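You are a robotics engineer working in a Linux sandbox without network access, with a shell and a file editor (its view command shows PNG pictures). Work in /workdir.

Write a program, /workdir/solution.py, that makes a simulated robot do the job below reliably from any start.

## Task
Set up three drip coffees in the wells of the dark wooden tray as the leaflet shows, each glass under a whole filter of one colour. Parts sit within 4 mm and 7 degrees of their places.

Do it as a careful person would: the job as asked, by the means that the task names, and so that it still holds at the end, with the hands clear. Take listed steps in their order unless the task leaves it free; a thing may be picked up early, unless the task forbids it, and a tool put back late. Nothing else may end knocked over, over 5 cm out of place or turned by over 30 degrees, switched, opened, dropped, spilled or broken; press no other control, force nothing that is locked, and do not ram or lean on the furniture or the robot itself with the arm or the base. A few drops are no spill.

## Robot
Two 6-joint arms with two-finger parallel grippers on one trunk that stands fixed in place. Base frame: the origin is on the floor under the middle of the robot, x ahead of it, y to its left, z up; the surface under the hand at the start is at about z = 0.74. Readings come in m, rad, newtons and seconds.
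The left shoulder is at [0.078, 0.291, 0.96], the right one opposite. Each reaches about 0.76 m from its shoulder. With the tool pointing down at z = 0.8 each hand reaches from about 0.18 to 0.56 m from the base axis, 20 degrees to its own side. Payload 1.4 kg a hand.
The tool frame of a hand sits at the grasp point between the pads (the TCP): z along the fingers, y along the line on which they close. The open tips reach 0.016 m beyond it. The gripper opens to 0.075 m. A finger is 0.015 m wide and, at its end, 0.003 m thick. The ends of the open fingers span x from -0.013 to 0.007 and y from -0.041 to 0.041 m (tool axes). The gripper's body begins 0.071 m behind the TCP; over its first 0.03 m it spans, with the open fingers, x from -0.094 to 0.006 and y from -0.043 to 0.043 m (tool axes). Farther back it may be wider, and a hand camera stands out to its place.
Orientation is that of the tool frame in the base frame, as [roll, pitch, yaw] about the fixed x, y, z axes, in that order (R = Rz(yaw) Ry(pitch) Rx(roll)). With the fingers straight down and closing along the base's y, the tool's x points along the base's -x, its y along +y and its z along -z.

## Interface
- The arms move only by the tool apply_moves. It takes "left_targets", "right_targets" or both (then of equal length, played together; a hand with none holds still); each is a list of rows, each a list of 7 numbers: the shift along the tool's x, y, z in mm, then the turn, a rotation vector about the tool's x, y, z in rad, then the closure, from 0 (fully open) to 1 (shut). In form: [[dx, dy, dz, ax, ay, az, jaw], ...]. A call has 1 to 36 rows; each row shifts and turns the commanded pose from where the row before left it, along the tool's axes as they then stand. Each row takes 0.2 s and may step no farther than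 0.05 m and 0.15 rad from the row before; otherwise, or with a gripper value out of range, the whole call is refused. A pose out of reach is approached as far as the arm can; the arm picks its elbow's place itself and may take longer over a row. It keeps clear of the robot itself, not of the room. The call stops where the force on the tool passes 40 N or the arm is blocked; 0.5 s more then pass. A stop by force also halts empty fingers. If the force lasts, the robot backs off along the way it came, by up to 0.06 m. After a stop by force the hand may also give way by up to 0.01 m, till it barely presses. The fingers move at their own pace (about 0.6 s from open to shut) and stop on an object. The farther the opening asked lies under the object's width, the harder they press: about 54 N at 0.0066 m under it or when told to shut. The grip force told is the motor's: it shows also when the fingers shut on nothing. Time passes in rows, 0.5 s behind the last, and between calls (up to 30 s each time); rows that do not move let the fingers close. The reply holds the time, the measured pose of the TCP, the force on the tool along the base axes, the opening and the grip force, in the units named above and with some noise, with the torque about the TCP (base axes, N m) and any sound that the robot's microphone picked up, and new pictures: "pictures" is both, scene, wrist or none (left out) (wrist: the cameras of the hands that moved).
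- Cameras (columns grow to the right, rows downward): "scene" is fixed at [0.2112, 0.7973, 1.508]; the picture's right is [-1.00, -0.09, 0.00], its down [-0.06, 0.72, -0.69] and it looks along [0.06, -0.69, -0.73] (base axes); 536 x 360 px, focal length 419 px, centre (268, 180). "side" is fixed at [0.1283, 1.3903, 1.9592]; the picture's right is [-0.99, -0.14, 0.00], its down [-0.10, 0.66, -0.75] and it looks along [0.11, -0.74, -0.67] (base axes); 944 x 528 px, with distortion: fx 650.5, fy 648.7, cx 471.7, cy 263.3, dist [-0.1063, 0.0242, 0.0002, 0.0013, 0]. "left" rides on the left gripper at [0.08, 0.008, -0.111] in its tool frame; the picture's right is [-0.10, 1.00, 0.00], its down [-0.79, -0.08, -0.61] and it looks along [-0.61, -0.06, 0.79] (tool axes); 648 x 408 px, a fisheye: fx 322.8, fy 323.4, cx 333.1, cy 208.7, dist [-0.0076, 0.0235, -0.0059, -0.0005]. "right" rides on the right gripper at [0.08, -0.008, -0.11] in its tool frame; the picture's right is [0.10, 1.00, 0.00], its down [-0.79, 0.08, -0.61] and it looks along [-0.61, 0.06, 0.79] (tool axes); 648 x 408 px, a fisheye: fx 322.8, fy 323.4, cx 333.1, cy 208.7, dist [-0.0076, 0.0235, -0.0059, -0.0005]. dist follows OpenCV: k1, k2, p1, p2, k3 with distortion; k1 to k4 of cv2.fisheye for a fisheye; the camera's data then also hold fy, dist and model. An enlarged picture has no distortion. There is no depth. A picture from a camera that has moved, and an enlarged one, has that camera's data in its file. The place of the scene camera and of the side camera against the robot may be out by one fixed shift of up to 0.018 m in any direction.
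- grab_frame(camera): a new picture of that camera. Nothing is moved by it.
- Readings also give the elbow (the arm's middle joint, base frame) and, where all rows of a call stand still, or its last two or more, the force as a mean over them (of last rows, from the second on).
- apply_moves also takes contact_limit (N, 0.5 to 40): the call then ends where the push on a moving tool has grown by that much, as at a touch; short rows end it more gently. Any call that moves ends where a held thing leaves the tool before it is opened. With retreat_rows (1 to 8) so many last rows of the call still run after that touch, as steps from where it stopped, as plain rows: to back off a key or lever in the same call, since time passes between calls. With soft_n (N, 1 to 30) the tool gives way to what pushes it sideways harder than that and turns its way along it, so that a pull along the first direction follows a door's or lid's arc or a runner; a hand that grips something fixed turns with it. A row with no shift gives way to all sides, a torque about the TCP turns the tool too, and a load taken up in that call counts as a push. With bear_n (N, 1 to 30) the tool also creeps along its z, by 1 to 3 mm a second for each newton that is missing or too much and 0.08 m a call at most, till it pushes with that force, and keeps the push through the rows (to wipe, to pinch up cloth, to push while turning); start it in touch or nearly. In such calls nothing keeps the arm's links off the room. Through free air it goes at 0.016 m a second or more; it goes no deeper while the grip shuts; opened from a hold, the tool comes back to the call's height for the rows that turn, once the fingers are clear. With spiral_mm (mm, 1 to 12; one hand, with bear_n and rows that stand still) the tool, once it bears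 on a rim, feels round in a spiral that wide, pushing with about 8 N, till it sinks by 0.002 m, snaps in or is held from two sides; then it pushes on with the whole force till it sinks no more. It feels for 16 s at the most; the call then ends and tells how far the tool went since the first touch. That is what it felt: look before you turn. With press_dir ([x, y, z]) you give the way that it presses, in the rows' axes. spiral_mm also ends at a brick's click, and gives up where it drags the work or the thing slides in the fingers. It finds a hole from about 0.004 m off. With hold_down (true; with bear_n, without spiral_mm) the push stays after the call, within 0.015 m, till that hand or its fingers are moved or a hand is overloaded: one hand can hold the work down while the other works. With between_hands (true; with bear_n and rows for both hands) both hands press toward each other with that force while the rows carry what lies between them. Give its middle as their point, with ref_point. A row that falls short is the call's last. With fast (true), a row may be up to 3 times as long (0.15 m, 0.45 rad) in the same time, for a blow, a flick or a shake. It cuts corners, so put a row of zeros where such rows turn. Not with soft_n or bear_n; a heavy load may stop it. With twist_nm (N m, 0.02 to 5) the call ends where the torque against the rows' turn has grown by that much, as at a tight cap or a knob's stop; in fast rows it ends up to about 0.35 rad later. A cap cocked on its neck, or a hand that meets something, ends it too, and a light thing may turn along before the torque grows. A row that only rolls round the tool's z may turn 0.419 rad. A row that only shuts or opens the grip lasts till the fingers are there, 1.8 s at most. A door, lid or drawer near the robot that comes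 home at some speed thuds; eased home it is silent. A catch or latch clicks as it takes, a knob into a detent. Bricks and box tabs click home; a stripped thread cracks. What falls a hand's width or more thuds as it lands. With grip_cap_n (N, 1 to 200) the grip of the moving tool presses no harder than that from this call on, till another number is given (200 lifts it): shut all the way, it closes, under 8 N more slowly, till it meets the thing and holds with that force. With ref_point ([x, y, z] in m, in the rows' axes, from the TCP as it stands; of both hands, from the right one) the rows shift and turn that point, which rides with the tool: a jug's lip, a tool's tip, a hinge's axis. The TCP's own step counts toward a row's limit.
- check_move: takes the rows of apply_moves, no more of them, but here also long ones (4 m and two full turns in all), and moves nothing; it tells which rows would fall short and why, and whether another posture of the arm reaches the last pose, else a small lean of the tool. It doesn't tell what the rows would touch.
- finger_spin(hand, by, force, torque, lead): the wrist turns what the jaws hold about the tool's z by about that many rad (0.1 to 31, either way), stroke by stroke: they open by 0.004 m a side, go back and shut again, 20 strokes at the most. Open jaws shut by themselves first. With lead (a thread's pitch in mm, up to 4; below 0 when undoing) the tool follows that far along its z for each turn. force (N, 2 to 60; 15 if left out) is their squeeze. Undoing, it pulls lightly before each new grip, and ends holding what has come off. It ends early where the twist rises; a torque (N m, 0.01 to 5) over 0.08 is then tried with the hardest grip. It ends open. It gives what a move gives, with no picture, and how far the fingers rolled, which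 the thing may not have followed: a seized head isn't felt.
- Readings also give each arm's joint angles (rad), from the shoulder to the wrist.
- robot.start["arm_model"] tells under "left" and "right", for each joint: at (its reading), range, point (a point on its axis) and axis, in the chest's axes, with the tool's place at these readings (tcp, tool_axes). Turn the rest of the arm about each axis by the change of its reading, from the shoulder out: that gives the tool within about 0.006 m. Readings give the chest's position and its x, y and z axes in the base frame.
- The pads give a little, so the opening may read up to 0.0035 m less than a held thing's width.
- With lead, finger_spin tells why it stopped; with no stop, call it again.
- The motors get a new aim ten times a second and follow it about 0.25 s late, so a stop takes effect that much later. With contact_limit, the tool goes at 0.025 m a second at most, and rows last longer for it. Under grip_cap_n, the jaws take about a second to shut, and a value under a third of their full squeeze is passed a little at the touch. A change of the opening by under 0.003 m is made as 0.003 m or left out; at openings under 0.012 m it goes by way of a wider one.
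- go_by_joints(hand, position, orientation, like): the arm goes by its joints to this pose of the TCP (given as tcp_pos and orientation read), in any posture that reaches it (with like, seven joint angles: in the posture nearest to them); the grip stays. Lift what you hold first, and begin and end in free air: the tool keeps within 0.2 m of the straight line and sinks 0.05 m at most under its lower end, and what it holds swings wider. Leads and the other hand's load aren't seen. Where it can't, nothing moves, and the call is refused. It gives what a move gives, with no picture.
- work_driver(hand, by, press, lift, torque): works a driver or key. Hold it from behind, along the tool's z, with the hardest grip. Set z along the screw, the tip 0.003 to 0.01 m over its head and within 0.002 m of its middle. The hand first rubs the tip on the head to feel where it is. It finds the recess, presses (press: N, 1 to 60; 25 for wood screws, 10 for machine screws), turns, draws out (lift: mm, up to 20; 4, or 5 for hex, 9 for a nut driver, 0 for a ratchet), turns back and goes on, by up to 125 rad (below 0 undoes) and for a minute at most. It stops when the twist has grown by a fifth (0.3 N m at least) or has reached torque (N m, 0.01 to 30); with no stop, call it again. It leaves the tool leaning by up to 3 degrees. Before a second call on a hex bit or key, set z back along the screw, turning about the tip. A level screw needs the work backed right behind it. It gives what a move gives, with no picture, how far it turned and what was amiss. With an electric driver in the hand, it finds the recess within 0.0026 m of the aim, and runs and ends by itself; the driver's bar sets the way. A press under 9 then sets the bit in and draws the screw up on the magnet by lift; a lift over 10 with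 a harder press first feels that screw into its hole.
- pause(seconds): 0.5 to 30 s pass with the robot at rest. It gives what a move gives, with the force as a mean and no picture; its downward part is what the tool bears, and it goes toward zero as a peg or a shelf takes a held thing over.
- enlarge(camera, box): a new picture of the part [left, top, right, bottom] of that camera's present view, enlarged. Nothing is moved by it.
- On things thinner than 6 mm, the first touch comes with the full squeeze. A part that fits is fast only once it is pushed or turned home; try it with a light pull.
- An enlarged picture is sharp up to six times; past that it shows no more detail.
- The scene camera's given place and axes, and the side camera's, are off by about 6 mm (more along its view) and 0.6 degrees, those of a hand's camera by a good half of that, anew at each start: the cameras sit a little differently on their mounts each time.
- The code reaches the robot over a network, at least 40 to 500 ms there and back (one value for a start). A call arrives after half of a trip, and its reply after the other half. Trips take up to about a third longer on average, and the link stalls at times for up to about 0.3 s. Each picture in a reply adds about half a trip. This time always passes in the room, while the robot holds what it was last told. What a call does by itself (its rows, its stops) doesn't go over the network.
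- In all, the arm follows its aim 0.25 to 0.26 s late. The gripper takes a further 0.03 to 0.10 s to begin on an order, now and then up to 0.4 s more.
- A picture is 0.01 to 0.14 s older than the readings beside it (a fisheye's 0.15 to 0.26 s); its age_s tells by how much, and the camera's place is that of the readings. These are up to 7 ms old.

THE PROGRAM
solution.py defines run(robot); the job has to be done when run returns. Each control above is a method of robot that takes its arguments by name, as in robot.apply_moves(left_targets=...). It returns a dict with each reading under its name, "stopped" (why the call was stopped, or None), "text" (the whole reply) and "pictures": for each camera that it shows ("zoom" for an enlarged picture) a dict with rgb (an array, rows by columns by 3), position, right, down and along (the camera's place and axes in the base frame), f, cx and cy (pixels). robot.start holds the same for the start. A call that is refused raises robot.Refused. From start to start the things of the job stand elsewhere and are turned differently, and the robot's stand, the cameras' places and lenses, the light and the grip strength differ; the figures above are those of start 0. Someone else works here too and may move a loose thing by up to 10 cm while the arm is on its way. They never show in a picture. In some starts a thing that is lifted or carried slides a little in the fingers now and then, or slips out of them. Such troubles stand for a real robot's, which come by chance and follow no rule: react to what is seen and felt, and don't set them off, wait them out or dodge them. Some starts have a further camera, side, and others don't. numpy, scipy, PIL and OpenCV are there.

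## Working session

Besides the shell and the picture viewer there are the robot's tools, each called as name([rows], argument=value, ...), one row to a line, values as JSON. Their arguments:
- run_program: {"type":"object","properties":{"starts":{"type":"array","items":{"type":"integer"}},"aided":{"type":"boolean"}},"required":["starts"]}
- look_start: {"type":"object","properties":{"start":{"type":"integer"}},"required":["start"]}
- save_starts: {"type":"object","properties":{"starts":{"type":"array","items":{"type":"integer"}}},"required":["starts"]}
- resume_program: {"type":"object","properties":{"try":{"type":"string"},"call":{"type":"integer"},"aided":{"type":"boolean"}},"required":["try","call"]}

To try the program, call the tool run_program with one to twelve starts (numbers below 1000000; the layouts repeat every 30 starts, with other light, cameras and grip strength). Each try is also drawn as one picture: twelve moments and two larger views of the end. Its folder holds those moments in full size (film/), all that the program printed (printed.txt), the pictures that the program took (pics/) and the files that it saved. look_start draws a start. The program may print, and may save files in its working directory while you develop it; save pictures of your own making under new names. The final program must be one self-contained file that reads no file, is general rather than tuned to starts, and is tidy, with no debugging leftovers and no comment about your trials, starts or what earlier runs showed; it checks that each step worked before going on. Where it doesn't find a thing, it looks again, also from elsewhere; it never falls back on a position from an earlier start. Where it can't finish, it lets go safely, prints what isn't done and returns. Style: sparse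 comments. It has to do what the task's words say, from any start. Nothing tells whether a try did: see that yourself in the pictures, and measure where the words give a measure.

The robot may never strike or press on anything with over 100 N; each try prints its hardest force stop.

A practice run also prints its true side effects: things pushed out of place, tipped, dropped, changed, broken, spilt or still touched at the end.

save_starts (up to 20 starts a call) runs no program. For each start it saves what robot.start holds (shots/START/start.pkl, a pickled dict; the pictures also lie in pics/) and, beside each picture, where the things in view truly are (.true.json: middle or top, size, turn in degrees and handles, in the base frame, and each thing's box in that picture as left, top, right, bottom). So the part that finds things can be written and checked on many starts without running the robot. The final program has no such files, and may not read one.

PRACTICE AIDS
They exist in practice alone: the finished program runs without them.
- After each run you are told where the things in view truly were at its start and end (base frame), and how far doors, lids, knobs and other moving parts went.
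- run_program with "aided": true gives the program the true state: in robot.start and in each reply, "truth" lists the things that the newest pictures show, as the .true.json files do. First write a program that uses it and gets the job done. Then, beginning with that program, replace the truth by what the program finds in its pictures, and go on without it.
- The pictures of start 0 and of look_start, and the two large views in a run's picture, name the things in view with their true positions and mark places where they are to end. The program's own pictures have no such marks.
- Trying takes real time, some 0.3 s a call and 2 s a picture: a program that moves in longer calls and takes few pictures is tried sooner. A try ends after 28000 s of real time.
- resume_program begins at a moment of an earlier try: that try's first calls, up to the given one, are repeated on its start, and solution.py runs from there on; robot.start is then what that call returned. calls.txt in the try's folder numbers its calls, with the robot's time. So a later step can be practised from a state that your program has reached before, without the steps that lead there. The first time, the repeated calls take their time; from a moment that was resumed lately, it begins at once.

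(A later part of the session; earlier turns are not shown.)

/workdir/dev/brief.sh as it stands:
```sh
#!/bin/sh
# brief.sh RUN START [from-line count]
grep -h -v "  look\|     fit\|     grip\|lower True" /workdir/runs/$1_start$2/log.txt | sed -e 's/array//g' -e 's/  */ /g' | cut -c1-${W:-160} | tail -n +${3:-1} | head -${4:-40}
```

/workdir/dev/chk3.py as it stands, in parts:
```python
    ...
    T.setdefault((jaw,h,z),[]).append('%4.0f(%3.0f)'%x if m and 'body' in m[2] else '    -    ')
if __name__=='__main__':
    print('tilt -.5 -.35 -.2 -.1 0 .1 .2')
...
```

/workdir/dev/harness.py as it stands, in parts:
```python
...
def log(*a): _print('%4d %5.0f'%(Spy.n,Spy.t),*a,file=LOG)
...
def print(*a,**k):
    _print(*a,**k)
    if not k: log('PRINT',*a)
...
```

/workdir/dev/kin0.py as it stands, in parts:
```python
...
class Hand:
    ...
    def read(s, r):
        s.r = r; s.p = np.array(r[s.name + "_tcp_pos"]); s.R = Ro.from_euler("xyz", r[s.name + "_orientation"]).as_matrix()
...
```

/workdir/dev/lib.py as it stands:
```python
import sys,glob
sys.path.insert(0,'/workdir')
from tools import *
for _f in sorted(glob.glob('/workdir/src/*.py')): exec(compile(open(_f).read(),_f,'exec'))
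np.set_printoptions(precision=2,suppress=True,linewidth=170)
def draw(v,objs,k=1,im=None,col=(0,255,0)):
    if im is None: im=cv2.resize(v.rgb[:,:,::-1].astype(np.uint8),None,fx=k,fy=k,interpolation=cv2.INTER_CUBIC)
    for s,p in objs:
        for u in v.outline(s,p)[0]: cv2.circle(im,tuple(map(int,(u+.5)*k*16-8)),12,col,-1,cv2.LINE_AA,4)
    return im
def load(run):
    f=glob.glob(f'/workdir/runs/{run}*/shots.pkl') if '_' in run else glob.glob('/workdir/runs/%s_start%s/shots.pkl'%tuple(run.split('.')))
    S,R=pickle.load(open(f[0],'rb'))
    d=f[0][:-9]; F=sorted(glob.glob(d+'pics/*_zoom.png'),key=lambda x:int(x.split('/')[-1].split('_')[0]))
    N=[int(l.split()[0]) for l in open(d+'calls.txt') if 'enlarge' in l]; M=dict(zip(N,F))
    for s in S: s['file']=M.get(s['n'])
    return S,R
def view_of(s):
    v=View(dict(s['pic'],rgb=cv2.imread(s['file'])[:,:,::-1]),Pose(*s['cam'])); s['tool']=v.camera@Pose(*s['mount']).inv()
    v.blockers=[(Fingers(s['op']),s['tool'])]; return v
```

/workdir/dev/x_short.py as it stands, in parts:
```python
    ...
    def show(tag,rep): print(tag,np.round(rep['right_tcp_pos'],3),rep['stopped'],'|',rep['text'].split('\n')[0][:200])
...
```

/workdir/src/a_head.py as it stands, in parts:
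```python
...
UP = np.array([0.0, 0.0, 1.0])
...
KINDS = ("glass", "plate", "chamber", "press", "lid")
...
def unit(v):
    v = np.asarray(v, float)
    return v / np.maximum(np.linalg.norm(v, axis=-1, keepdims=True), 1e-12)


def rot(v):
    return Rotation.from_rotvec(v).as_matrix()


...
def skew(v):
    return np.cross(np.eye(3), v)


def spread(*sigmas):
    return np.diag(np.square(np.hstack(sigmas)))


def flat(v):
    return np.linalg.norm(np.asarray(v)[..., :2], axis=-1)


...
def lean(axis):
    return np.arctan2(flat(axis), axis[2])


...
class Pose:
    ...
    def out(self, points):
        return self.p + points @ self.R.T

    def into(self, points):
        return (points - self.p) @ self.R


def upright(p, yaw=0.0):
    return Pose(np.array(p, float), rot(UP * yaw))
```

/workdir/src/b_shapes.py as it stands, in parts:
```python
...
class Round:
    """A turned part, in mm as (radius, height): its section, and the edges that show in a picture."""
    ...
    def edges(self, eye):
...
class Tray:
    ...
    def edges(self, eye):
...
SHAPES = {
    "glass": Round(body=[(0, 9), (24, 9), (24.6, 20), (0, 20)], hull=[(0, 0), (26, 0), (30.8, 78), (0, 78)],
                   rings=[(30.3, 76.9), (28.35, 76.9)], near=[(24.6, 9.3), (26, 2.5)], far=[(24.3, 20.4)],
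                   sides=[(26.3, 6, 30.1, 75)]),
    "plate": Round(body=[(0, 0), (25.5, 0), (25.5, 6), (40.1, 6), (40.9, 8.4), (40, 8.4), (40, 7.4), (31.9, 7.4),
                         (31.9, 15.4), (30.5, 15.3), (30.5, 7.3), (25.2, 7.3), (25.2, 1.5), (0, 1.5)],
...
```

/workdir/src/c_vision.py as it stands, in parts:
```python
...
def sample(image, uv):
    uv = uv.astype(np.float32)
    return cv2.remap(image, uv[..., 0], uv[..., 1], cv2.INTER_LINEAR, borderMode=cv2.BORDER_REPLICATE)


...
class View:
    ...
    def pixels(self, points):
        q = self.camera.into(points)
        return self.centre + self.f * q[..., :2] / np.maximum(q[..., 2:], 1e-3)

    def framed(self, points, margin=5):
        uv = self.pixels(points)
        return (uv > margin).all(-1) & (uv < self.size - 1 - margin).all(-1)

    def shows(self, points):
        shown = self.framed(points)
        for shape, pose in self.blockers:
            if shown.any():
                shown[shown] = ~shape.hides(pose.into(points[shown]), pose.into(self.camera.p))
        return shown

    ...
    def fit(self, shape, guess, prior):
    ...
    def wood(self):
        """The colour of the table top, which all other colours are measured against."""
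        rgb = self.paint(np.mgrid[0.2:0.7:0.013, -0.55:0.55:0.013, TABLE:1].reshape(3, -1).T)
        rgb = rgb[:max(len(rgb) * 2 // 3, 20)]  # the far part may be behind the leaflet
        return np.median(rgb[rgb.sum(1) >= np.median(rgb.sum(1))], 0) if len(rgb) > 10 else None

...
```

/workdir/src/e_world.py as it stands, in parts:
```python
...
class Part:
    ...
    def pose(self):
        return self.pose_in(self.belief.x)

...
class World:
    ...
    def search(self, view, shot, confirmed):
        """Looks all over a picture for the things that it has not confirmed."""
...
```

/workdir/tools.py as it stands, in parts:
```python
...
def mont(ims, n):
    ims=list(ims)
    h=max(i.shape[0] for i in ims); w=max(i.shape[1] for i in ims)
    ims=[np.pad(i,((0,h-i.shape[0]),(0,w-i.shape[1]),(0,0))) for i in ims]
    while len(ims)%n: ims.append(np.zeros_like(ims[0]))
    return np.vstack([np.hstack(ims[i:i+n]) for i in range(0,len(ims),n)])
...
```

```bash
cd /workdir && for s in 24 113 30 103 106; do echo == $s; grep -B1 "SHORT\|STOPPED\|PRINT\|False\|KEPT\|INSPECT\|SOUND\|HUNT" runs/025_start$s/log.txt | grep -v "  look\|     fit\|^--" | sed -e 's/array//g' -e 's/  */ /g' | cut -c1-170 | head -24; done
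```

```text
== 24
 513 613 picked True open 57.8
 514 617 STOPPED stopped in row 6 (left hand): the held thing left the tool; the commanded pose is now the measured one
 514 617 PRINT Trouble: the left arm stopped: stopped in row 6 (left hand): the held thing left the tool; the commanded pose is now the measured one
 514 617 RECOVER
 520 625 PRINT Trouble: the gold chamber has left the fingers
 535 658 HUNT gold chamber
 638 778 SHORT right hand out of reach, approached as far as the arm can: row 1 (row 1: the arm can't take that pose from this posture; short by 0.0 m and 0.07 rad)
 792 951 lower False 16 off [ 3.9 3.0 -5.0] turn [ 1.8 -2.4 0.0] spare 177 F [-1.4 -1.2 -0.6]
 792 951 PRINT Trouble: the fingers do not get down to the blue press
1026 1225 picked False open 37.8
1026 1225 HUNT gold lid
1173 1419 PRINT The three coffees are set up.
1173 1419 PRINT VERDICT ok worst 2.2
1173 1419 PRINT calls 1173 sim 1418.7 real 1277
== 113
 175 267 picked False open 73.1
 314 440 lower False 22 off [1.3 0.1 4.7] turn [ 0.1 -0.3 0.1] spare 24 F [ 1.9 -1.4 1.4]
 314 440 PRINT Trouble: the fingers do not get down to the red chamber
1049 1419 INSPECT blue press True 6 
1208 1631 lower False 24 off [1.1 0.5 1.1] turn [ 0.5 -0.5 -0.1] spare 48 F [2.5 3.5 9.1]
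1278 1750 PRINT The three coffees are set up.
1278 1750 PRINT VERDICT ok worst 3.0
1278 1750 PRINT calls 1278 sim 1750.1 real 1360
== 30
 655 1012 picked False open 35.7
 655 1012 HUNT red press
 673 1062 picked False open 35.7
 673 1062 HUNT red press
 689 1109 picked False open 35.7
 689 1109 HUNT red press
 703 1144 picked False open 35.7
 703 1144 HUNT red press
 740 1219 picked True open 10.9
 741 1222 SHORT left hand out of reach, approached as far as the arm can: row 7 (row 7: joint 4, 6 at its end (1 is at the shoulder); short by 0.012 m and 0.017 rad)
 741 1222 PRINT Trouble: the left arm stopped: it cannot go there
 962 1579 PRINT The three coffees are set up.
 962 1579 PRINT VERDICT ok worst 2.2
 962 1579 PRINT calls 962 sim 1579.3 real 1298
== 103
 188 334 picked False open 73.3
 188 334 HUNT clear glass
 776 1273 KEPT HOLD
 960 1573 PRINT The three coffees are set up.
 960 1573 PRINT VERDICT ok worst 3.7
 960 1573 PRINT calls 960 sim 1572.9 real 1232
== 106
 51 84 HUNT red lid
 367 569 picked False open 74.9
 422 654 picked False open 74.9
 422 654 HUNT gold chamber
 492 767 picked False open 74.9
 492 767 HUNT gold chamber
 734 1121 picked False open 36.0
 734 1121 HUNT gold press
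 751 1151 picked False open 36.0
 751 1151 HUNT gold press
 765 1178 picked False open 36.0
 765 1178 HUNT gold press
 782 1208 picked False open 36.0
 782 1208 HUNT gold press
1071 1652 PRINT The three coffees are set up.
1071 1652 PRINT VERDICT ok worst 2.9
1071 1652 PRINT calls 1071 sim 1652.0 real 1354
```

```bash
cd /workdir && awk '$1>=576 && $1<=584' runs/025_start109/log.txt | cut -c1-140; awk '$1>=785 && $1<=802' runs/025_start109/log.txt | grep "look\|bpr"| cut -c1-140;  awk '$1>=720 && $1<=734' runs/025_start106/log.txt | grep "look\|gpr\|PICK"| cut -c1-140; awk '$1>=640 && $1<=655' runs/025_start30/log.txt | grep "look\|rpr\|PICK"| cut -c1-140; cat dev/show.py
```

```text
 576   794      fit bch q0.81 s0.90 d[ 0.3 -1.1 -1.2] lean0.3
 576   794      fit bpl q0.77 s0.58 d[-0.8  0.2  1.1] lean0.6
 576   794      fit gch q0.74 s0.37 d[ 2.3  2.0 -1.1] lean2.4
 576   794      fit gpl q0.62 s0.29 d[-1.7 -1.2  1.5] lean2.7
 576   794      fit rpr q0.83 s1.00 d[-0.4  0.0  0.5] lean1.7
 576   794      fit gpr q0.73 s1.00 d[-0.5  0.0  0.9] lean1.4
 576   794      fit rpl q0.80 s0.63 d[-0.1 -0.6 -0.0] lean0.7
 576   794      fit gli q0.77 s1.00 d[-0.6  0.5  0.7] lean0.6
 576   794      fit wtr q0.76 s0.56 d[-0.4 -0.5 -0.4] lean0.2
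 576   794      fit bpr q0.80 s0.87 d[-0.1  1.1 -2.3] lean1.5
 576   794      fit cgl q0.59 s0.27 d[-1.9 -2.3  1.6] lean3.2
 576   794   look 111 r f359 bch bpl gch gpl rpr gpr rpl gli wtr bpr cgl
 576   794  hunted 7 ('red press', True, array([221.9, -64.6, 740.0]))
 576   794 PICK gold press right tilt 0.1 cost 1.3 slot 1 spot None
 580   805      fit gpr q0.70 s0.46 d[-0.8  0.6 -1.0] lean2.1
 580   805      fit gli q0.64 s1.00 d[-0.3 -0.1  0.6] lean0.3
 580   805      fit rpr q0.73 s0.53 d[-0.1 -0.4  0.9] lean1.0
 580   805      fit bli q0.73 s0.42 d[ 1.4 -0.8 -0.7] lean0.6
 580   805      fit wtr q0.72 s0.21 d[ 0.6 -0.3  0.2] lean1.2
 580   805   look 112 r f359 gpr gli rpr bli wtr
 583   809   look 113 r f1127 
 584   810  picked False open 37.4
 584   810 HUNT gold press
 790  1273      fit bpr q0.80 s1.00 d[-0.4  4.1 -5.3] lean1.4
 790  1273   look 159 r f359 bch bpl gch gpl gli wtr bli bpr gpr
 793  1278      fit bpr q0.79 s1.00 d[-0.1  2.5 -3.0] lean1.3
 793  1278   look 160 r f359 bpl gpl gpr gli wtr bli bpr
 798  1308   look 161 l f359 wtr
 801  1311   look 162 l f1185 
 722  1100   look 137 l f1021 rch rpl wtr
 726  1106   look 138 l f1160 rch rpl wtr
 726  1106 PICK gold press left tilt 0.1 cost 1.3 slot 1 spot None
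 730  1114      fit gpr q0.76 s0.53 d[-1.6 -0.5  0.6] lean0.9
 730  1114   look 139 l f359 gpr wtr
 733  1118   look 140 l f1144 
 643   990   look 114 l f963 gch gpl wtr
 647   996   look 115 l f1122 gch gpl
 647   996 PICK red press left tilt 0.1 cost 1.7 slot 0 spot None
 651  1006   look 116 l f359 gli wtr rli
 654  1010   look 117 l f1121 
from lib import *
# show.py RUN.START i j k ... [-raw] [-n cols] [-w width]
A=sys.argv[2:]; raw='-raw' in A; g=lambda k,d:int(A[A.index(k)+1]) if k in A else d
S,R=load(sys.argv[1]); ims=[]; W=g('-w',420)
for i in A:
    if i.startswith('-'): break
    s=S[int(i)]; v=view_of(s); im=cv2.imread(s['file'])
    if not raw:
        for k,c,p,R_,ok,slot in s['parts']:
            if v.framed(p,-100) and v.camera.into(p)[2]>.05: draw(v,[(SHAPES[k],Pose(p,R_))],1,im,(0,255,0) if ok else (255,0,255))
        if s['load']: draw(v,[(SHAPES[s['load'][0]],s['tool']@Pose(*s['load'][2:]))],1,im,(255,255,0))
    im=cv2.resize(im,None,fx=W/im.shape[1],fy=W/im.shape[1],interpolation=cv2.INTER_AREA); cv2.putText(im,i,(5,18),0,.6,(255,255,255),2); ims.append(im)
cv2.imwrite('v/show.png',mont(ims,g('-n',3)))
```

```bash
cd /workdir && python3 dev/show.py 025.109 112 113 161 162 -n 2 -w 520
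```

```text
(no output)
```

View /workdir/v/show.png

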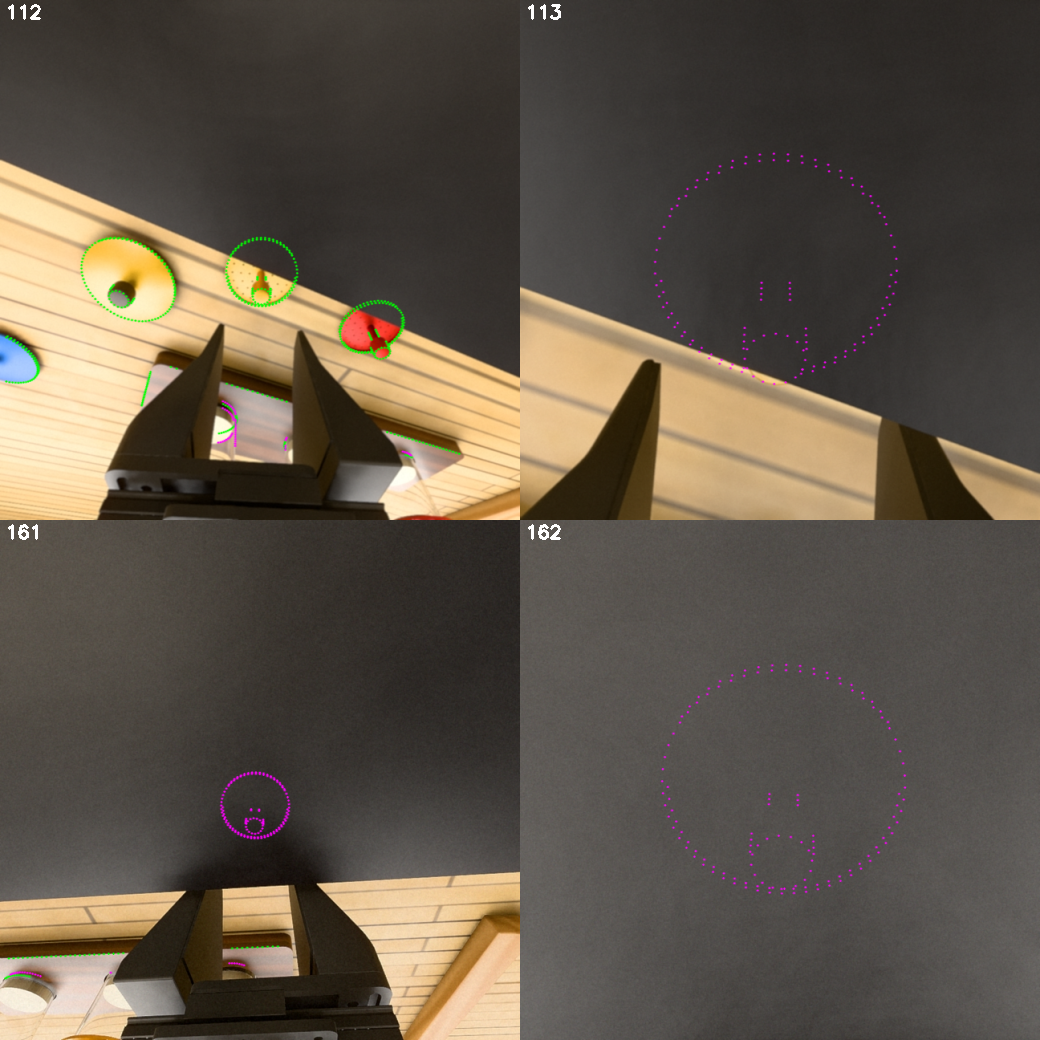

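```bash
cd /workdir && awk '$1>=625 && $1<=642' runs/025_start24/log.txt | grep -v " fit"| cut -c1-140; awk '$1>=762 && $1<=815' runs/025_start24/log.txt | grep "look\|bpr\|PICK\|lower"| cut -c1-140; awk '$1>=1012 && $1<=1026' runs/025_start24/log.txt | grep "look\|gli\|PICK\|lower"| cut -c1-140; echo; awk '$1>=724 && $1<=745' runs/025_start30/log.txt | grep -v " fit"| cut -c1-140; echo; W=150 dev/brief.sh 025 28 6 22
```

```text
 635   775   lower True 16 off [1.2 1.8 0.7] turn [ 0.7 -0.3 -0.0] spare 109 F [ 0.0 -0.6  4.9]
 637   776      grip q0.91 [23.3  0.2 43.2] lean 0.4 axis [-32.6  -0.2]
 637   776   look 113 r f790 
 638   778 SHORT right hand out of reach, approached as far as the arm can: row 1 (row 1: the arm can't take that pose from this posture; sh
 639   781  placed red chamber truth (array([399.0, 115.0, 740.0]), 0) 
 639   781 PICK red chamber left tilt 0.3 cost 0.1 slot 0 spot None
 765   914   look 129 l f986 gch gpl bpl
 765   914 PICK blue press right tilt 0.4 cost 0.7 slot 2 spot None
 770   932      fit bpr q0.77 s1.00 d[-0.7  2.8  0.9] lean0.8
 770   932   look 130 r f359 bpr gpl cgl wtr rpl cgl bli
 773   936      fit bpr q0.87 s1.00 d[-0.8  0.3  0.4] lean0.2
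 773   936   look 131 r f1020 bpr
 776   938      fit bpr q0.89 s1.00 d[-0.4  0.2  0.2] lean0.1
 776   938   look 132 r f1007 bpr
 792   951   lower False 16 off [ 3.9  3.0 -5.0] turn [ 1.8 -2.4  0.0] spare 177 F [-1.4 -1.2 -0.6]
 798   959   look 133 r f1406 bpl wtr
 802   971   look 134 l f1635 gch gpl
 805   974   look 135 l f1349 rpl wtr
 805   974 PICK blue press right tilt 0.5 cost 0.7 slot 2 spot None
 810   989      fit bpr q0.73 s1.00 d[-1.4  0.6 -0.1] lean1.7
 810   989   look 136 r f359 bpr bpl cgl wtr rpr
 813   992      fit bpr q0.86 s1.00 d[-0.3 -0.7  0.4] lean0.2
 813   992   look 137 r f1036 bpr
1012  1208   lower True 10 off [ 0.7 -0.6 -0.3] turn [-0.1 -0.0 -0.2] spare 86 F [-5.1 -1.5  1.2]
1014  1209   look 165 r f873 bpl gch
1018  1214   look 166 r f908 bpl gch
1018  1214 PICK gold lid right tilt 0.6 cost 2.2 slot 1 spot None
1022  1220      fit gli None
1022  1220   look 167 r f359 bpl wtr
1025  1224      fit gli None
1025  1224   look 168 r f873 

 736  1212   lower True 15 off [0.2 1.2 0.7] turn [-0.1  0.1 -0.0] spare 63 F [-2.3  3.4  1.4]
 740  1219      grip q0.77 [16.6  0.2 34.8] lean 1.2 axis [-31.6  -0.4]
 740  1219  picked True open 10.9
 741  1222 SHORT left hand out of reach, approached as far as the arm can: row 7 (row 7: joint 4, 6 at its end (1 is at the shoulder); short
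 741  1222 PRINT Trouble: the left arm stopped: it cannot go there
 741  1222 RECOVER

 55 126 right dq [ 0.3 0.6 -0.3 0.4 -1.3 -4.2] tool [-2.3 -0.7 -4.3] [-0.1 -0.5 -1.0] base [ 1.2 3.8 -1.0]
 55 126 unsure
 55 126 PICK clear glass left tilt 0.4 cost 0.2 slot 1 spot None
 76 157 picked True open 60.8
 77 162 STOPPED stopped in row 11 (left hand): the held thing left the tool; the commanded pose is now the measured one
 77 162 PRINT Trouble: the left arm stopped: stopped in row 11 (left hand): the held thing left the tool; the commanded pose is now the measured one
 77 162 RECOVER
 83 170 PRINT Trouble: the clear glass has left the fingers
 83 170 RECOVER
 87 177 HUNT clear glass
 144 299 hunted 57 ('clear glass', False, ([355.1, 323.7, 740.1]))
 144 299 HUNT clear glass
 202 429 hunted 58 ('clear glass', False, ([355.0, 323.8, 740.2]))
 202 429 PICK clear glass left tilt 0.4 cost 0.3 slot 0 spot None
 231 472 picked True open 60.8
 260 512 placed clear glass truth (([569.0, 186.0, 751.0]), 0) 
 260 512 PICK clear glass left tilt 0.5 cost 0.5 slot 2 spot None
 264 519 picked False open 73.6
 264 519 PICK clear glass left tilt 0.7 cost 3.0 slot 2 spot None
 285 550 picked True open 60.4
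 339 623 placed clear glass truth (([472.0, -23.0, 751.0]), 0) 
 339 623 PICK red plate left tilt 0.4 cost 0.5 slot 0 spot None
```

```bash
cd /workdir && grep SHORT runs/025_*/log.txt | cut -c1-220; python3 - <<'EOF'
import sys; sys.path.insert(0,'/workdir/dev')
from lib import *
S,_=load('025.24')
for i in (110,111,112,113,130,131,132): print(i,S[i]['n'],np.degrees(S[i]['angles']))
S,_=load('025.30')
for i,s in enumerate(S):
    if 715<s['n']<750: print(i,s['n'],np.degrees(s['angles']))
EOF
awk '$1>=590 && $1<=637' runs/025_start24/log.txt | grep -v " fit"| cut -c1-140;  awk '$1>=703 && $1<=724' runs/025_start30/log.txt | grep -v " fit"| cut -c1-140;
```

```text
runs/025_start24/log.txt: 638   778 SHORT right hand out of reach, approached as far as the arm can: row 1 (row 1: the arm can't take that pose from this posture; short by 0.0 m and 0.07 rad)
runs/025_start30/log.txt: 741  1222 SHORT left hand out of reach, approached as far as the arm can: row 7 (row 7: joint 4, 6 at its end (1 is at the shoulder); short by 0.012 m and 0.017 rad)
110 611 [51.9  41.56 74.44 27.48 -0.32  2.5 ]
111 614 [51.85 43.17 75.82 24.37 -0.2   2.31]
112 619 [51.85 44.53 75.48 23.17  0.    2.26]
113 637 [51.64 44.78 76.97 20.5   0.28  2.34]
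130 770 [ 37.04  24.78 100.76  29.3  -11.95  36.13]
131 773 [ 37.55  27.82 100.98  26.14 -12.17  36.61]
132 776 [ 37.63  29.68 101.55  23.83 -12.13  36.7 ]
133 718 [-64.89  51.36  56.54  82.79 -31.95 113.85]
134 721 [-64.43  52.76  56.63  81.67 -32.59 114.63]
135 748 [-22.03  -1.49  98.52  48.5   -1.62   0.72]
 592   732   look 107 r f359 rch rpr
 595   735   look 108 r f898 rch
 598   738   look 109 r f855 rch
 604   742   lower True 6 off [ 0.5 -0.7 -1.0] turn [-0.1  0.1  0.1] spare 29 F [-1.0  0.4  1.2]
 608   747      grip q0.90 [22.6  0.0 43.7] lean 1.2 axis [-31.8  -0.1]
 608   747  picked True open 57.2
 611   756      grip q0.91 [22.5 -0.0 43.8] lean 0.5 axis [-31.8  -0.0]
 611   756   look 110 r f777 
 614   758      grip q0.91 [22.5  0.0 43.9] lean 0.4 axis [-31.8  -0.1]
 614   758   look 111 r f774 
 617   760   lower True 3 off [-0.7  1.3  6.5] turn [-0.2 -0.1  0.1] spare 109 F [-4.4 -7.8 -0.4]
 619   762      grip q0.91 [22.6  0.0 43.8] lean 0.2 axis [-31.8  -0.1]
 619   762   look 112 r f769 
 635   775   lower True 16 off [1.2 1.8 0.7] turn [ 0.7 -0.3 -0.0] spare 109 F [ 0.0 -0.6  4.9]
 637   776      grip q0.91 [23.3  0.2 43.2] lean 0.4 axis [-32.6  -0.2]
 637   776   look 113 r f790 
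 703  1144  picked False open 35.7
 703  1144 HUNT red press
 706  1149   look 130 r f359 bch bpl gli wtr rpr
 709  1154   look 131 r f359 rpr gli wtr
 709  1154  hunted 6 ('red press', True, array([ 202.0, -113.9,  740.0]))
 709  1154 PICK red press left tilt 0.6 cost 4.8 slot 0 spot None
 715  1186   look 132 l f359 rpr
 718  1191   look 133 l f1007 rpr
 721  1194   look 134 l f961 rpr
```

```bash
cd /workdir && cat > dev/lying.py <<'EOF'
from lib import *
def lying(run):
    S,_=load(run); out=[]
    for i,s in enumerate(S):
        for t in s['truth']:
            if t.get('tilt',0)>30 and s['pic']['f']<600 and t['name'].split()[-1] in KINDS: out.append((i,s,t))
    return out
if __name__=='__main__':
    ims=[]
    for run in ('025.28','020.112'):
        L=lying(run); print(run,len(L),L[0][2]); n=0
        for i,s,t in L:
            v=view_of(s); c=np.array(t['centre'])
            if v.shows(c[None])[0] and v.framed(c,50) and n<8:
                u=v.pixels(c).astype(int); im=cv2.copyMakeBorder(cv2.imread(s['file']),100,100,100,100,0)[u[1]+10:u[1]+190,u[0]+10:u[0]+190]
                im=cv2.resize(im,None,fx=1.5,fy=1.5,interpolation=cv2.INTER_CUBIC); cv2.putText(im,str(i),(5,18),0,.6,(255,255,255),2); ims.append(im); n+=1
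    cv2.imwrite('/workdir/v/show.png',mont(ims,4))
EOF
python3 dev/lying.py; grep -l "left the tool" runs/*/printed.txt
```

```text
025.28 49 {'name': 'coffee glass', 'centre': [0.395, 0.123, 0.769], 'size': [0.06, 0.062, 0.078], 'yaw': 155.0, 'tilt': 86, 'foot_top_z': [0.724, 0.813]}
020.112 44 {'name': 'coffee glass', 'centre': [0.527, 0.282, 0.769], 'size': [0.06, 0.062, 0.078], 'yaw': -9.0, 'tilt': 86, 'foot_top_z': [0.725, 0.812]}
runs/013_start48/printed.txt
runs/013_start51/printed.txt
runs/020_start105/printed.txt
runs/020_start110/printed.txt
runs/020_start112/printed.txt
runs/025_start24/printed.txt
runs/025_start28/printed.txt
```

View /workdir/v/show.png

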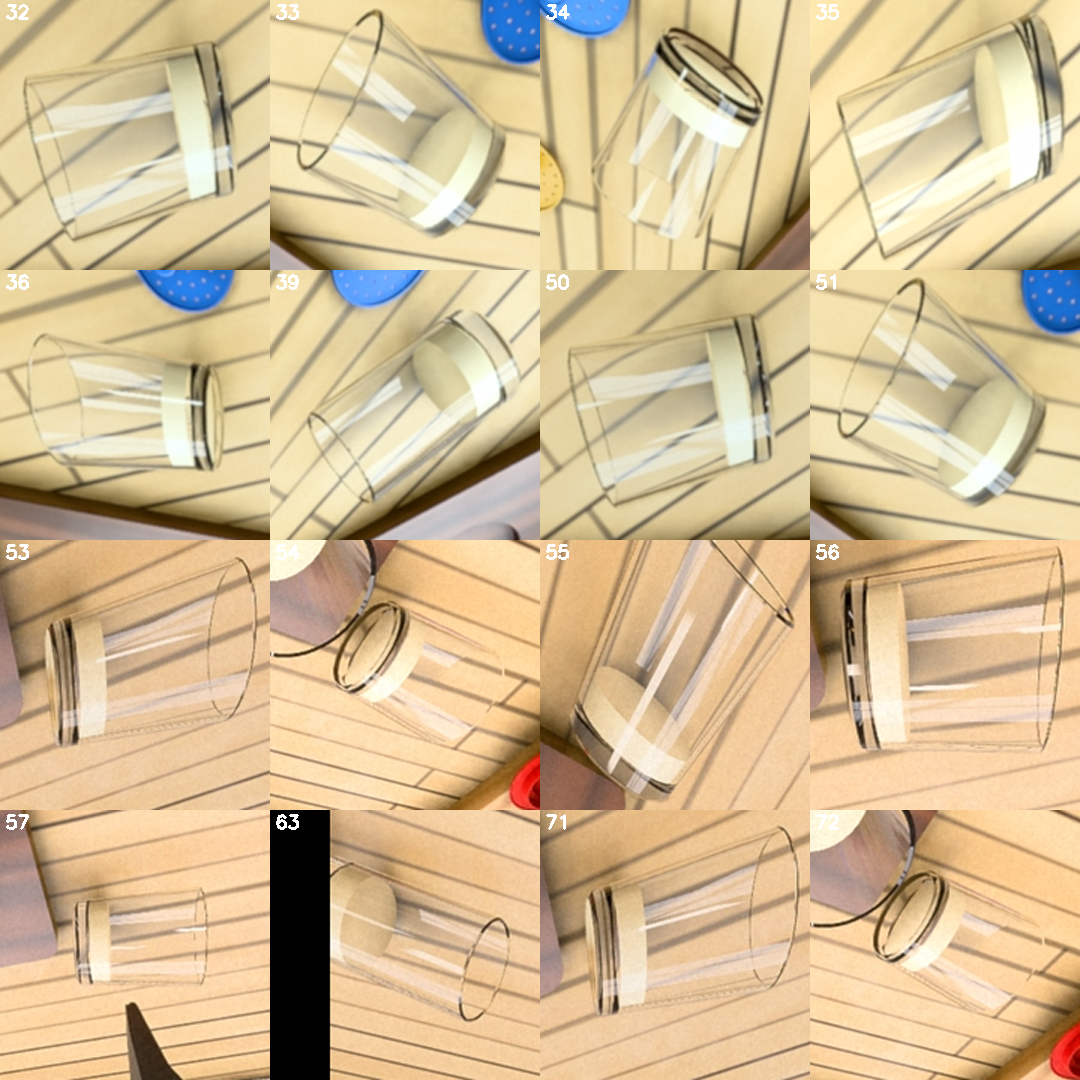

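```bash
cd /workdir && python3 - <<'EOF'
import sys,re; sys.path.insert(0,'/workdir/dev')
from lib import *
for run in ('013.48','013.51','020.105','020.110','020.112','025.24','025.28'):
    S,_=load(run); L=open('/workdir/runs/%s_start%s/log.txt'%tuple(run.split('.'))).read().split('\n')
    for j,l in enumerate(L):
        if 'STOPPED' in l and 'left the tool' in l:
            n=int(l.split()[0]); pk=[x for x in L[:j] if 'PICK' in x][-1]; w=pk.split('PICK')[1].split(); col,kind=w[0],w[1]
            def tr(ss): return [(tuple(t['centre']),t['tilt']) for s in ss for t in s['truth'] if t['name'].split()[-1]==kind and t['name'].split()[0] in ('coffee',col)]
            n0=int(pk.split()[0]); before=set(tr([s for s in S if n0-200<s['n']<=n0+10])); after=[t for t in dict.fromkeys(tr([s for s in S if n<s['n']<n+40])) if not any(np.allclose(t[0],b[0],atol=.004) for b in before)]
            held=tr([s for s in S if n0<s['n']<n and s['pic']['f']>600][:1])
            print(run,pk[10:70],'| after',n-n0,'calls',re.search(r'row \d+',l)[0],'\n    from',held,'to',after[:2])
EOF
```

```text
013.48  PICK red chamber right tilt 0.3 cost 1.1 slot None spot [0. | after 27 calls row 4 
    from [((0.557, -0.306, 0.768), 0)] to []
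013.51  PICK clear glass left tilt 0.3 cost 0.0 slot 1 spot None | after 22 calls row 6 
    from [((0.305, 0.218, 0.779), 0), ((0.431, 0.096, 0.79), 0), ((0.574, 0.144, 0.779), 0)] to []
020.105  PICK red chamber left tilt 0.3 cost 0.1 slot 0 spot None | after 21 calls row 5 
    from [((0.463, 0.174, 0.768), 0)] to [((0.459, 0.198, 0.768), 0)]
020.110  PICK blue plate left tilt 0.5 cost 1.1 slot 2 spot None | after 19 calls row 1 
    from [((0.414, 0.415, 0.772), 0)] to []
020.112  PICK clear glass left tilt 0.5 cost 0.6 slot 2 spot None | after 34 calls row 7 
    from [((0.481, 0.05, 0.79), 0), ((0.481, 0.165, 0.79), 0), ((0.619, 0.16, 0.779), 0)] to [((0.527, 0.282, 0.769), 86)]
025.24  PICK gold chamber left tilt 0.6 cost 1.6 slot 1 spot None | after 22 calls row 6 
    from [((0.438, -0.191, 0.768), 0)] to [((0.482, -0.198, 0.768), 0)]
025.28  PICK clear glass left tilt 0.4 cost 0.2 slot 1 spot None | after 22 calls row 11 
    from [((0.354, 0.324, 0.779), 0), ((0.5, 0.366, 0.779), 0), ((0.618, 0.376, 0.779), 0)] to [((0.395, 0.123, 0.769), 86)]
```

```bash
cd /workdir && cat > dev/t_scan.py <<'EOF'
from lying import *
import time, multiprocessing as mp
cv2.setNumThreads(1)
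def ridges(v,eps=.02,blur=1.3):
    gx,gy=(cv2.Scharr(v.tones,-1,*d)/(32*v.light[...,None]) for d in((1,0),(0,1)))
    f=np.dstack([(gx*gx-gy*gy).sum(2),2*(gx*gy).sum(2)])/((gx*gx+gy*gy).sum(2)+eps**2)[...,None]
    return cv2.GaussianBlur(f,(0,0),blur)
def scan(v,F,shape,pose,reach=.025):
    local,along=shape.edges(pose.into(v.camera.p)); pts=pose.out(local[::3]); uv=v.pixels(pts)
    t=unit(v.pixels(pts+along[::3]@pose.R.T*1e-4)-uv); want=np.c_[t[:,1]**2-t[:,0]**2,-2*t[:,0]*t[:,1]].astype(np.float32)
    sh=np.mgrid[-reach:reach:21j,-reach:reach:21j,0:1].reshape(3,-1).T; mid=pts.mean(0)
    d=v.pixels(mid+sh)-v.pixels(mid)
    sc=sample(F,d[:,None]+uv).reshape(len(d),-1)@want.ravel()/len(uv); k=sc.argmax()
    return sc[k],Pose(pose.p+sh[k],pose.R)
def one(a):
    run,i=a; S,_=load(run); s=S[i]; t=[t for t in s['truth'] if t.get('tilt',0)>30][0]; v=view_of(s); v.blockers.append((Stand,upright([0,0,0]))); c=np.array(t['centre']); shape=SHAPES['glass']
    if not(v.shows(c[None])[0] and v.framed(c,40)) or np.linalg.norm(c-v.camera.p)>.5: return
    t0=time.process_time(); F=ridges(v); G=np.mgrid[.2:.8:.05,-.6:.61:.05,.769:1].reshape(3,-1).T; G=G[v.shows(G)&(flat(G-c)<.3)&(np.linalg.norm(G-v.camera.p,axis=1)<.55)]; H=[]
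    for g in G:
        for a in np.linspace(0,2*np.pi,30,endpoint=False):
            R=rot(np.array([-np.sin(a),np.cos(a),0])*1.51); H.append(scan(v,F,shape,Pose(g-R[:,2]*.039,R)))
    H.sort(key=lambda h:-h[0]); t1=time.process_time(); out=[]
    for r,(sc,p) in enumerate(H[:16]):
        L=np.eye(6); L[:3,3:]=skew(p.R[:,2]*.039)
        f=v.fit(shape,p,L@spread([.004]*3,[.03,.03,.1])@L.T)
        if f and f.share>.6: out.append((f.quality,r,sc,np.linalg.norm(f.pose.out(UP*.039)-c)*1e3,np.degrees(np.arctan2(f.pose.R[1,2],f.pose.R[0,2])),np.degrees(lean(f.pose.R[:,2]))))
    out.sort(reverse=True); good=[o for o in out if o[3]<15]; bad=[o for o in out if o[3]>=15]
    fm=lambda o:'q%.2f rank%d sc%.2f d%.0f az%.0f lean%.0f'%o[0] if o else '-'
    return '%s %d dist %.2f n%d %.1fs | %s | %s'%(run,i,np.linalg.norm(c-v.camera.p),len(G),t1-t0,fm(good),fm(bad))
if __name__=='__main__':
    J=[(run,i) for run in('025.28','020.112') for i,s,t in lying(run)[:16]]
    with mp.Pool(2) as P:
        for r in P.imap(one,J):
            if r: print(r,flush=True)
EOF
python3 dev/t_scan.py
```

```text
025.28 32 dist 0.29 n60 2.2s | q0.31 rank15 sc0.29 d7 az-8 lean91 | q0.37 rank2 sc0.35 d108 az180 lean87
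025.28 33 dist 0.31 n62 2.3s | - | q0.39 rank1 sc0.37 d88 az180 lean90
025.28 34 dist 0.33 n66 2.5s | q0.53 rank3 sc0.40 d5 az-0 lean91 | q0.60 rank13 sc0.36 d112 az0 lean90
025.28 35 dist 0.29 n58 2.1s | - | q0.54 rank2 sc0.39 d93 az0 lean85
025.28 36 dist 0.34 n64 2.4s | q0.40 rank7 sc0.34 d5 az-13 lean87 | q0.43 rank13 sc0.32 d34 az180 lean90
025.28 39 dist 0.36 n49 1.8s | - | q0.56 rank12 sc0.35 d313 az180 lean82
020.112 53 dist 0.32 n62 2.3s | - | q0.48 rank6 sc0.35 d264 az96 lean85
020.112 54 dist 0.38 n64 2.4s | - | q0.44 rank15 sc0.32 d143 az89 lean84
020.112 55 dist 0.29 n57 2.1s | - | q0.55 rank15 sc0.36 d295 az2 lean83
020.112 56 dist 0.28 n60 2.2s | - | q0.44 rank0 sc0.46 d187 az36 lean88
020.112 57 dist 0.35 n82 3.0s | - | q0.61 rank14 sc0.38 d294 az24 lean87
020.112 63 dist 0.39 n50 1.8s | - | q0.83 rank12 sc0.36 d265 az-93 lean84
```

```bash
cd /workdir && cat > /tmp/t.py <<'EOF'
import sys; sys.path.insert(0,'/workdir/dev')
from t_scan import *
SIDE=Round(body=[(0, 9), (24, 9), (24.6, 20), (0, 20)], hull=[(0, 0), (26, 0), (30.8, 78), (0, 78)],rings=[(30.3,77.3),(24.4,20.3)],near=[(24.3,9.3),(26,1)],sides=[(26.3,6,30.6,76)])
ims=[]
for run,i in (('025.28',32),('025.28',33),('025.28',35),('020.112',53),('020.112',56),('020.112',54)):
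    S,_=load(run); s=S[i]; t=[t for t in s['truth'] if t.get('tilt',0)>30][0]; v=view_of(s); c=np.array(t['centre']); best=None
    for a in np.linspace(0,2*np.pi,24,endpoint=False):
        R=rot(np.array([-np.sin(a),np.cos(a),0])*1.51); L=np.eye(6); L[:3,3:]=skew(R[:,2]*.039)
        f=v.fit(SIDE,Pose(c-R[:,2]*.039,R),L@spread([.004]*3,[.03,.03,.1])@L.T)
        if f and (best is None or f.quality>best.quality): best=f
    print(run,i,'q%.2f'%best.quality,(best.pose.out(UP*.039)-c)*1e3,np.degrees(np.arctan2(best.pose.R[1,2],best.pose.R[0,2])),np.degrees(lean(best.pose.R[:,2])))
    k=3; im=cv2.resize(cv2.imread(s['file']),None,fx=k,fy=k,interpolation=cv2.INTER_CUBIC); draw(v,[(SIDE,best.pose)],k,im,(255,0,0)); u=(v.pixels(c)*k).astype(int)
    ims.append(cv2.copyMakeBorder(im,220,220,220,220,0)[u[1]:u[1]+440,u[0]:u[0]+440])
cv2.imwrite('/workdir/v/show.png',mont(ims,3))
EOF
python3 /tmp/t.py
```

```text
025.28 32 q0.46 [ 2.71 -1.49 -4.92] -109.95472459982827 85.58738330656236
025.28 33 q0.47 [ 2.99 -0.5  -1.78] -110.32421998067294 86.08007680676221
025.28 35 q0.52 [ 2.23 -0.96 -0.05] -110.48186945515225 85.49660558492391
020.112 53 q0.50 [-1.98  2.28 -2.86] 83.12565265380785 86.7576229000065
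020.112 56 q0.54 [-3.3   2.13 -0.66] 82.90082452467493 86.90480294341968
020.112 54 q0.40 [-10.62   0.1    3.81] 88.20348488366352 85.87424768848336
```

View /workdir/v/show.png

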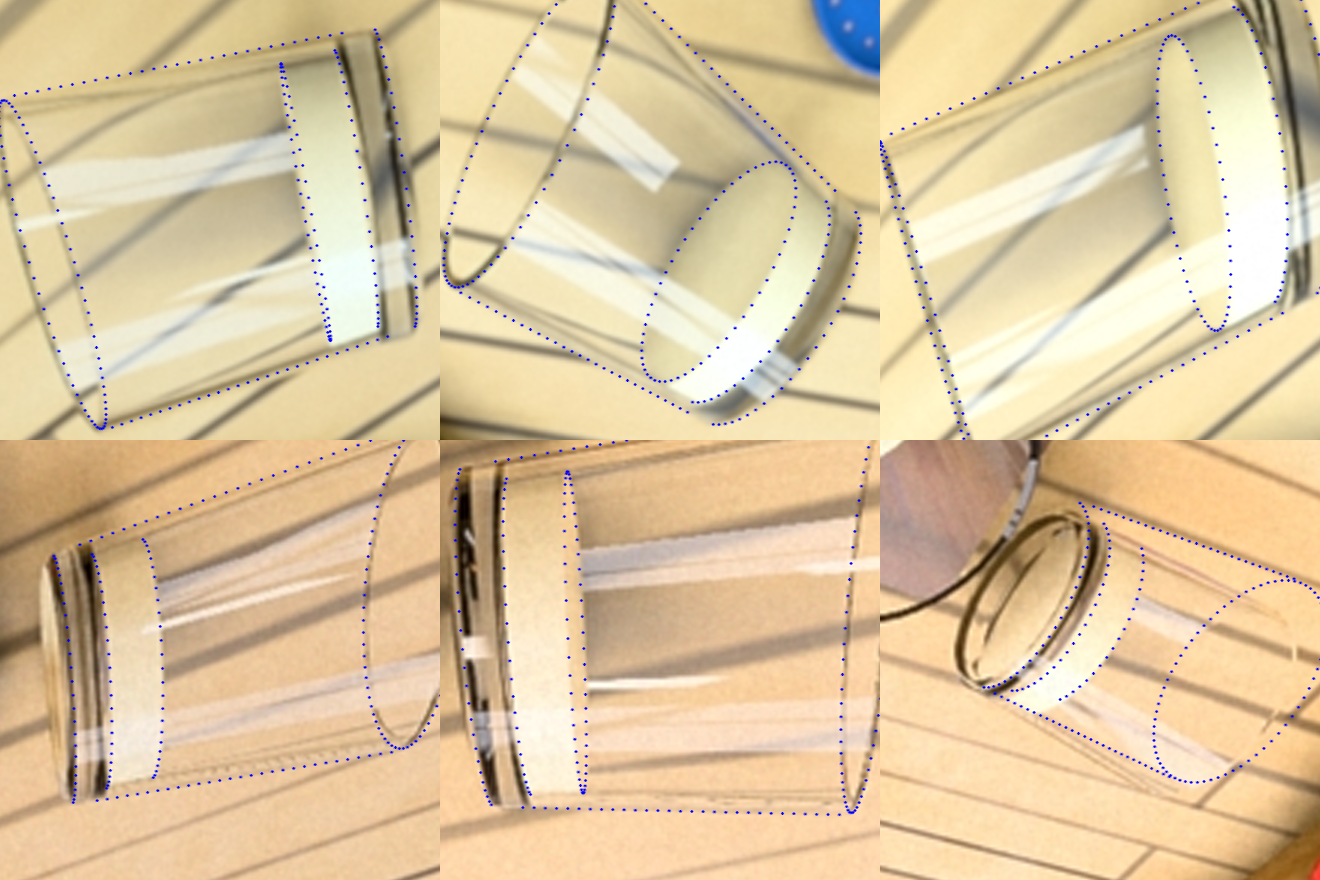

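```bash
cd /workdir && cat > /tmp/t.py <<'EOF'
import sys; sys.path.insert(0,'/workdir/dev')
from t_scan import *
ims=[]
for run,i in (('025.28',33),('020.112',53),('020.112',63)):
    S,_=load(run); s=S[i]; v=view_of(s); L=np.log((v.rgb+12)/(v.wood+12)); light=v.rgb.sum(2)/v.wood.sum(); blue=L[...,2]-L[...,0]; green=L[...,1]-L[...,0]
    g=lambda a:cv2.cvtColor(np.clip(a,0,255).astype(np.uint8),cv2.COLOR_GRAY2BGR)
    ims+=[cv2.resize(x,(420,420),interpolation=cv2.INTER_AREA) for x in (cv2.imread(s['file']),g(128+blue*500),g(128+(light-1)*500))]
cv2.imwrite('/workdir/v/show.png',mont(ims,3))
EOF
python3 /tmp/t.py
```

```text
(no output)
```

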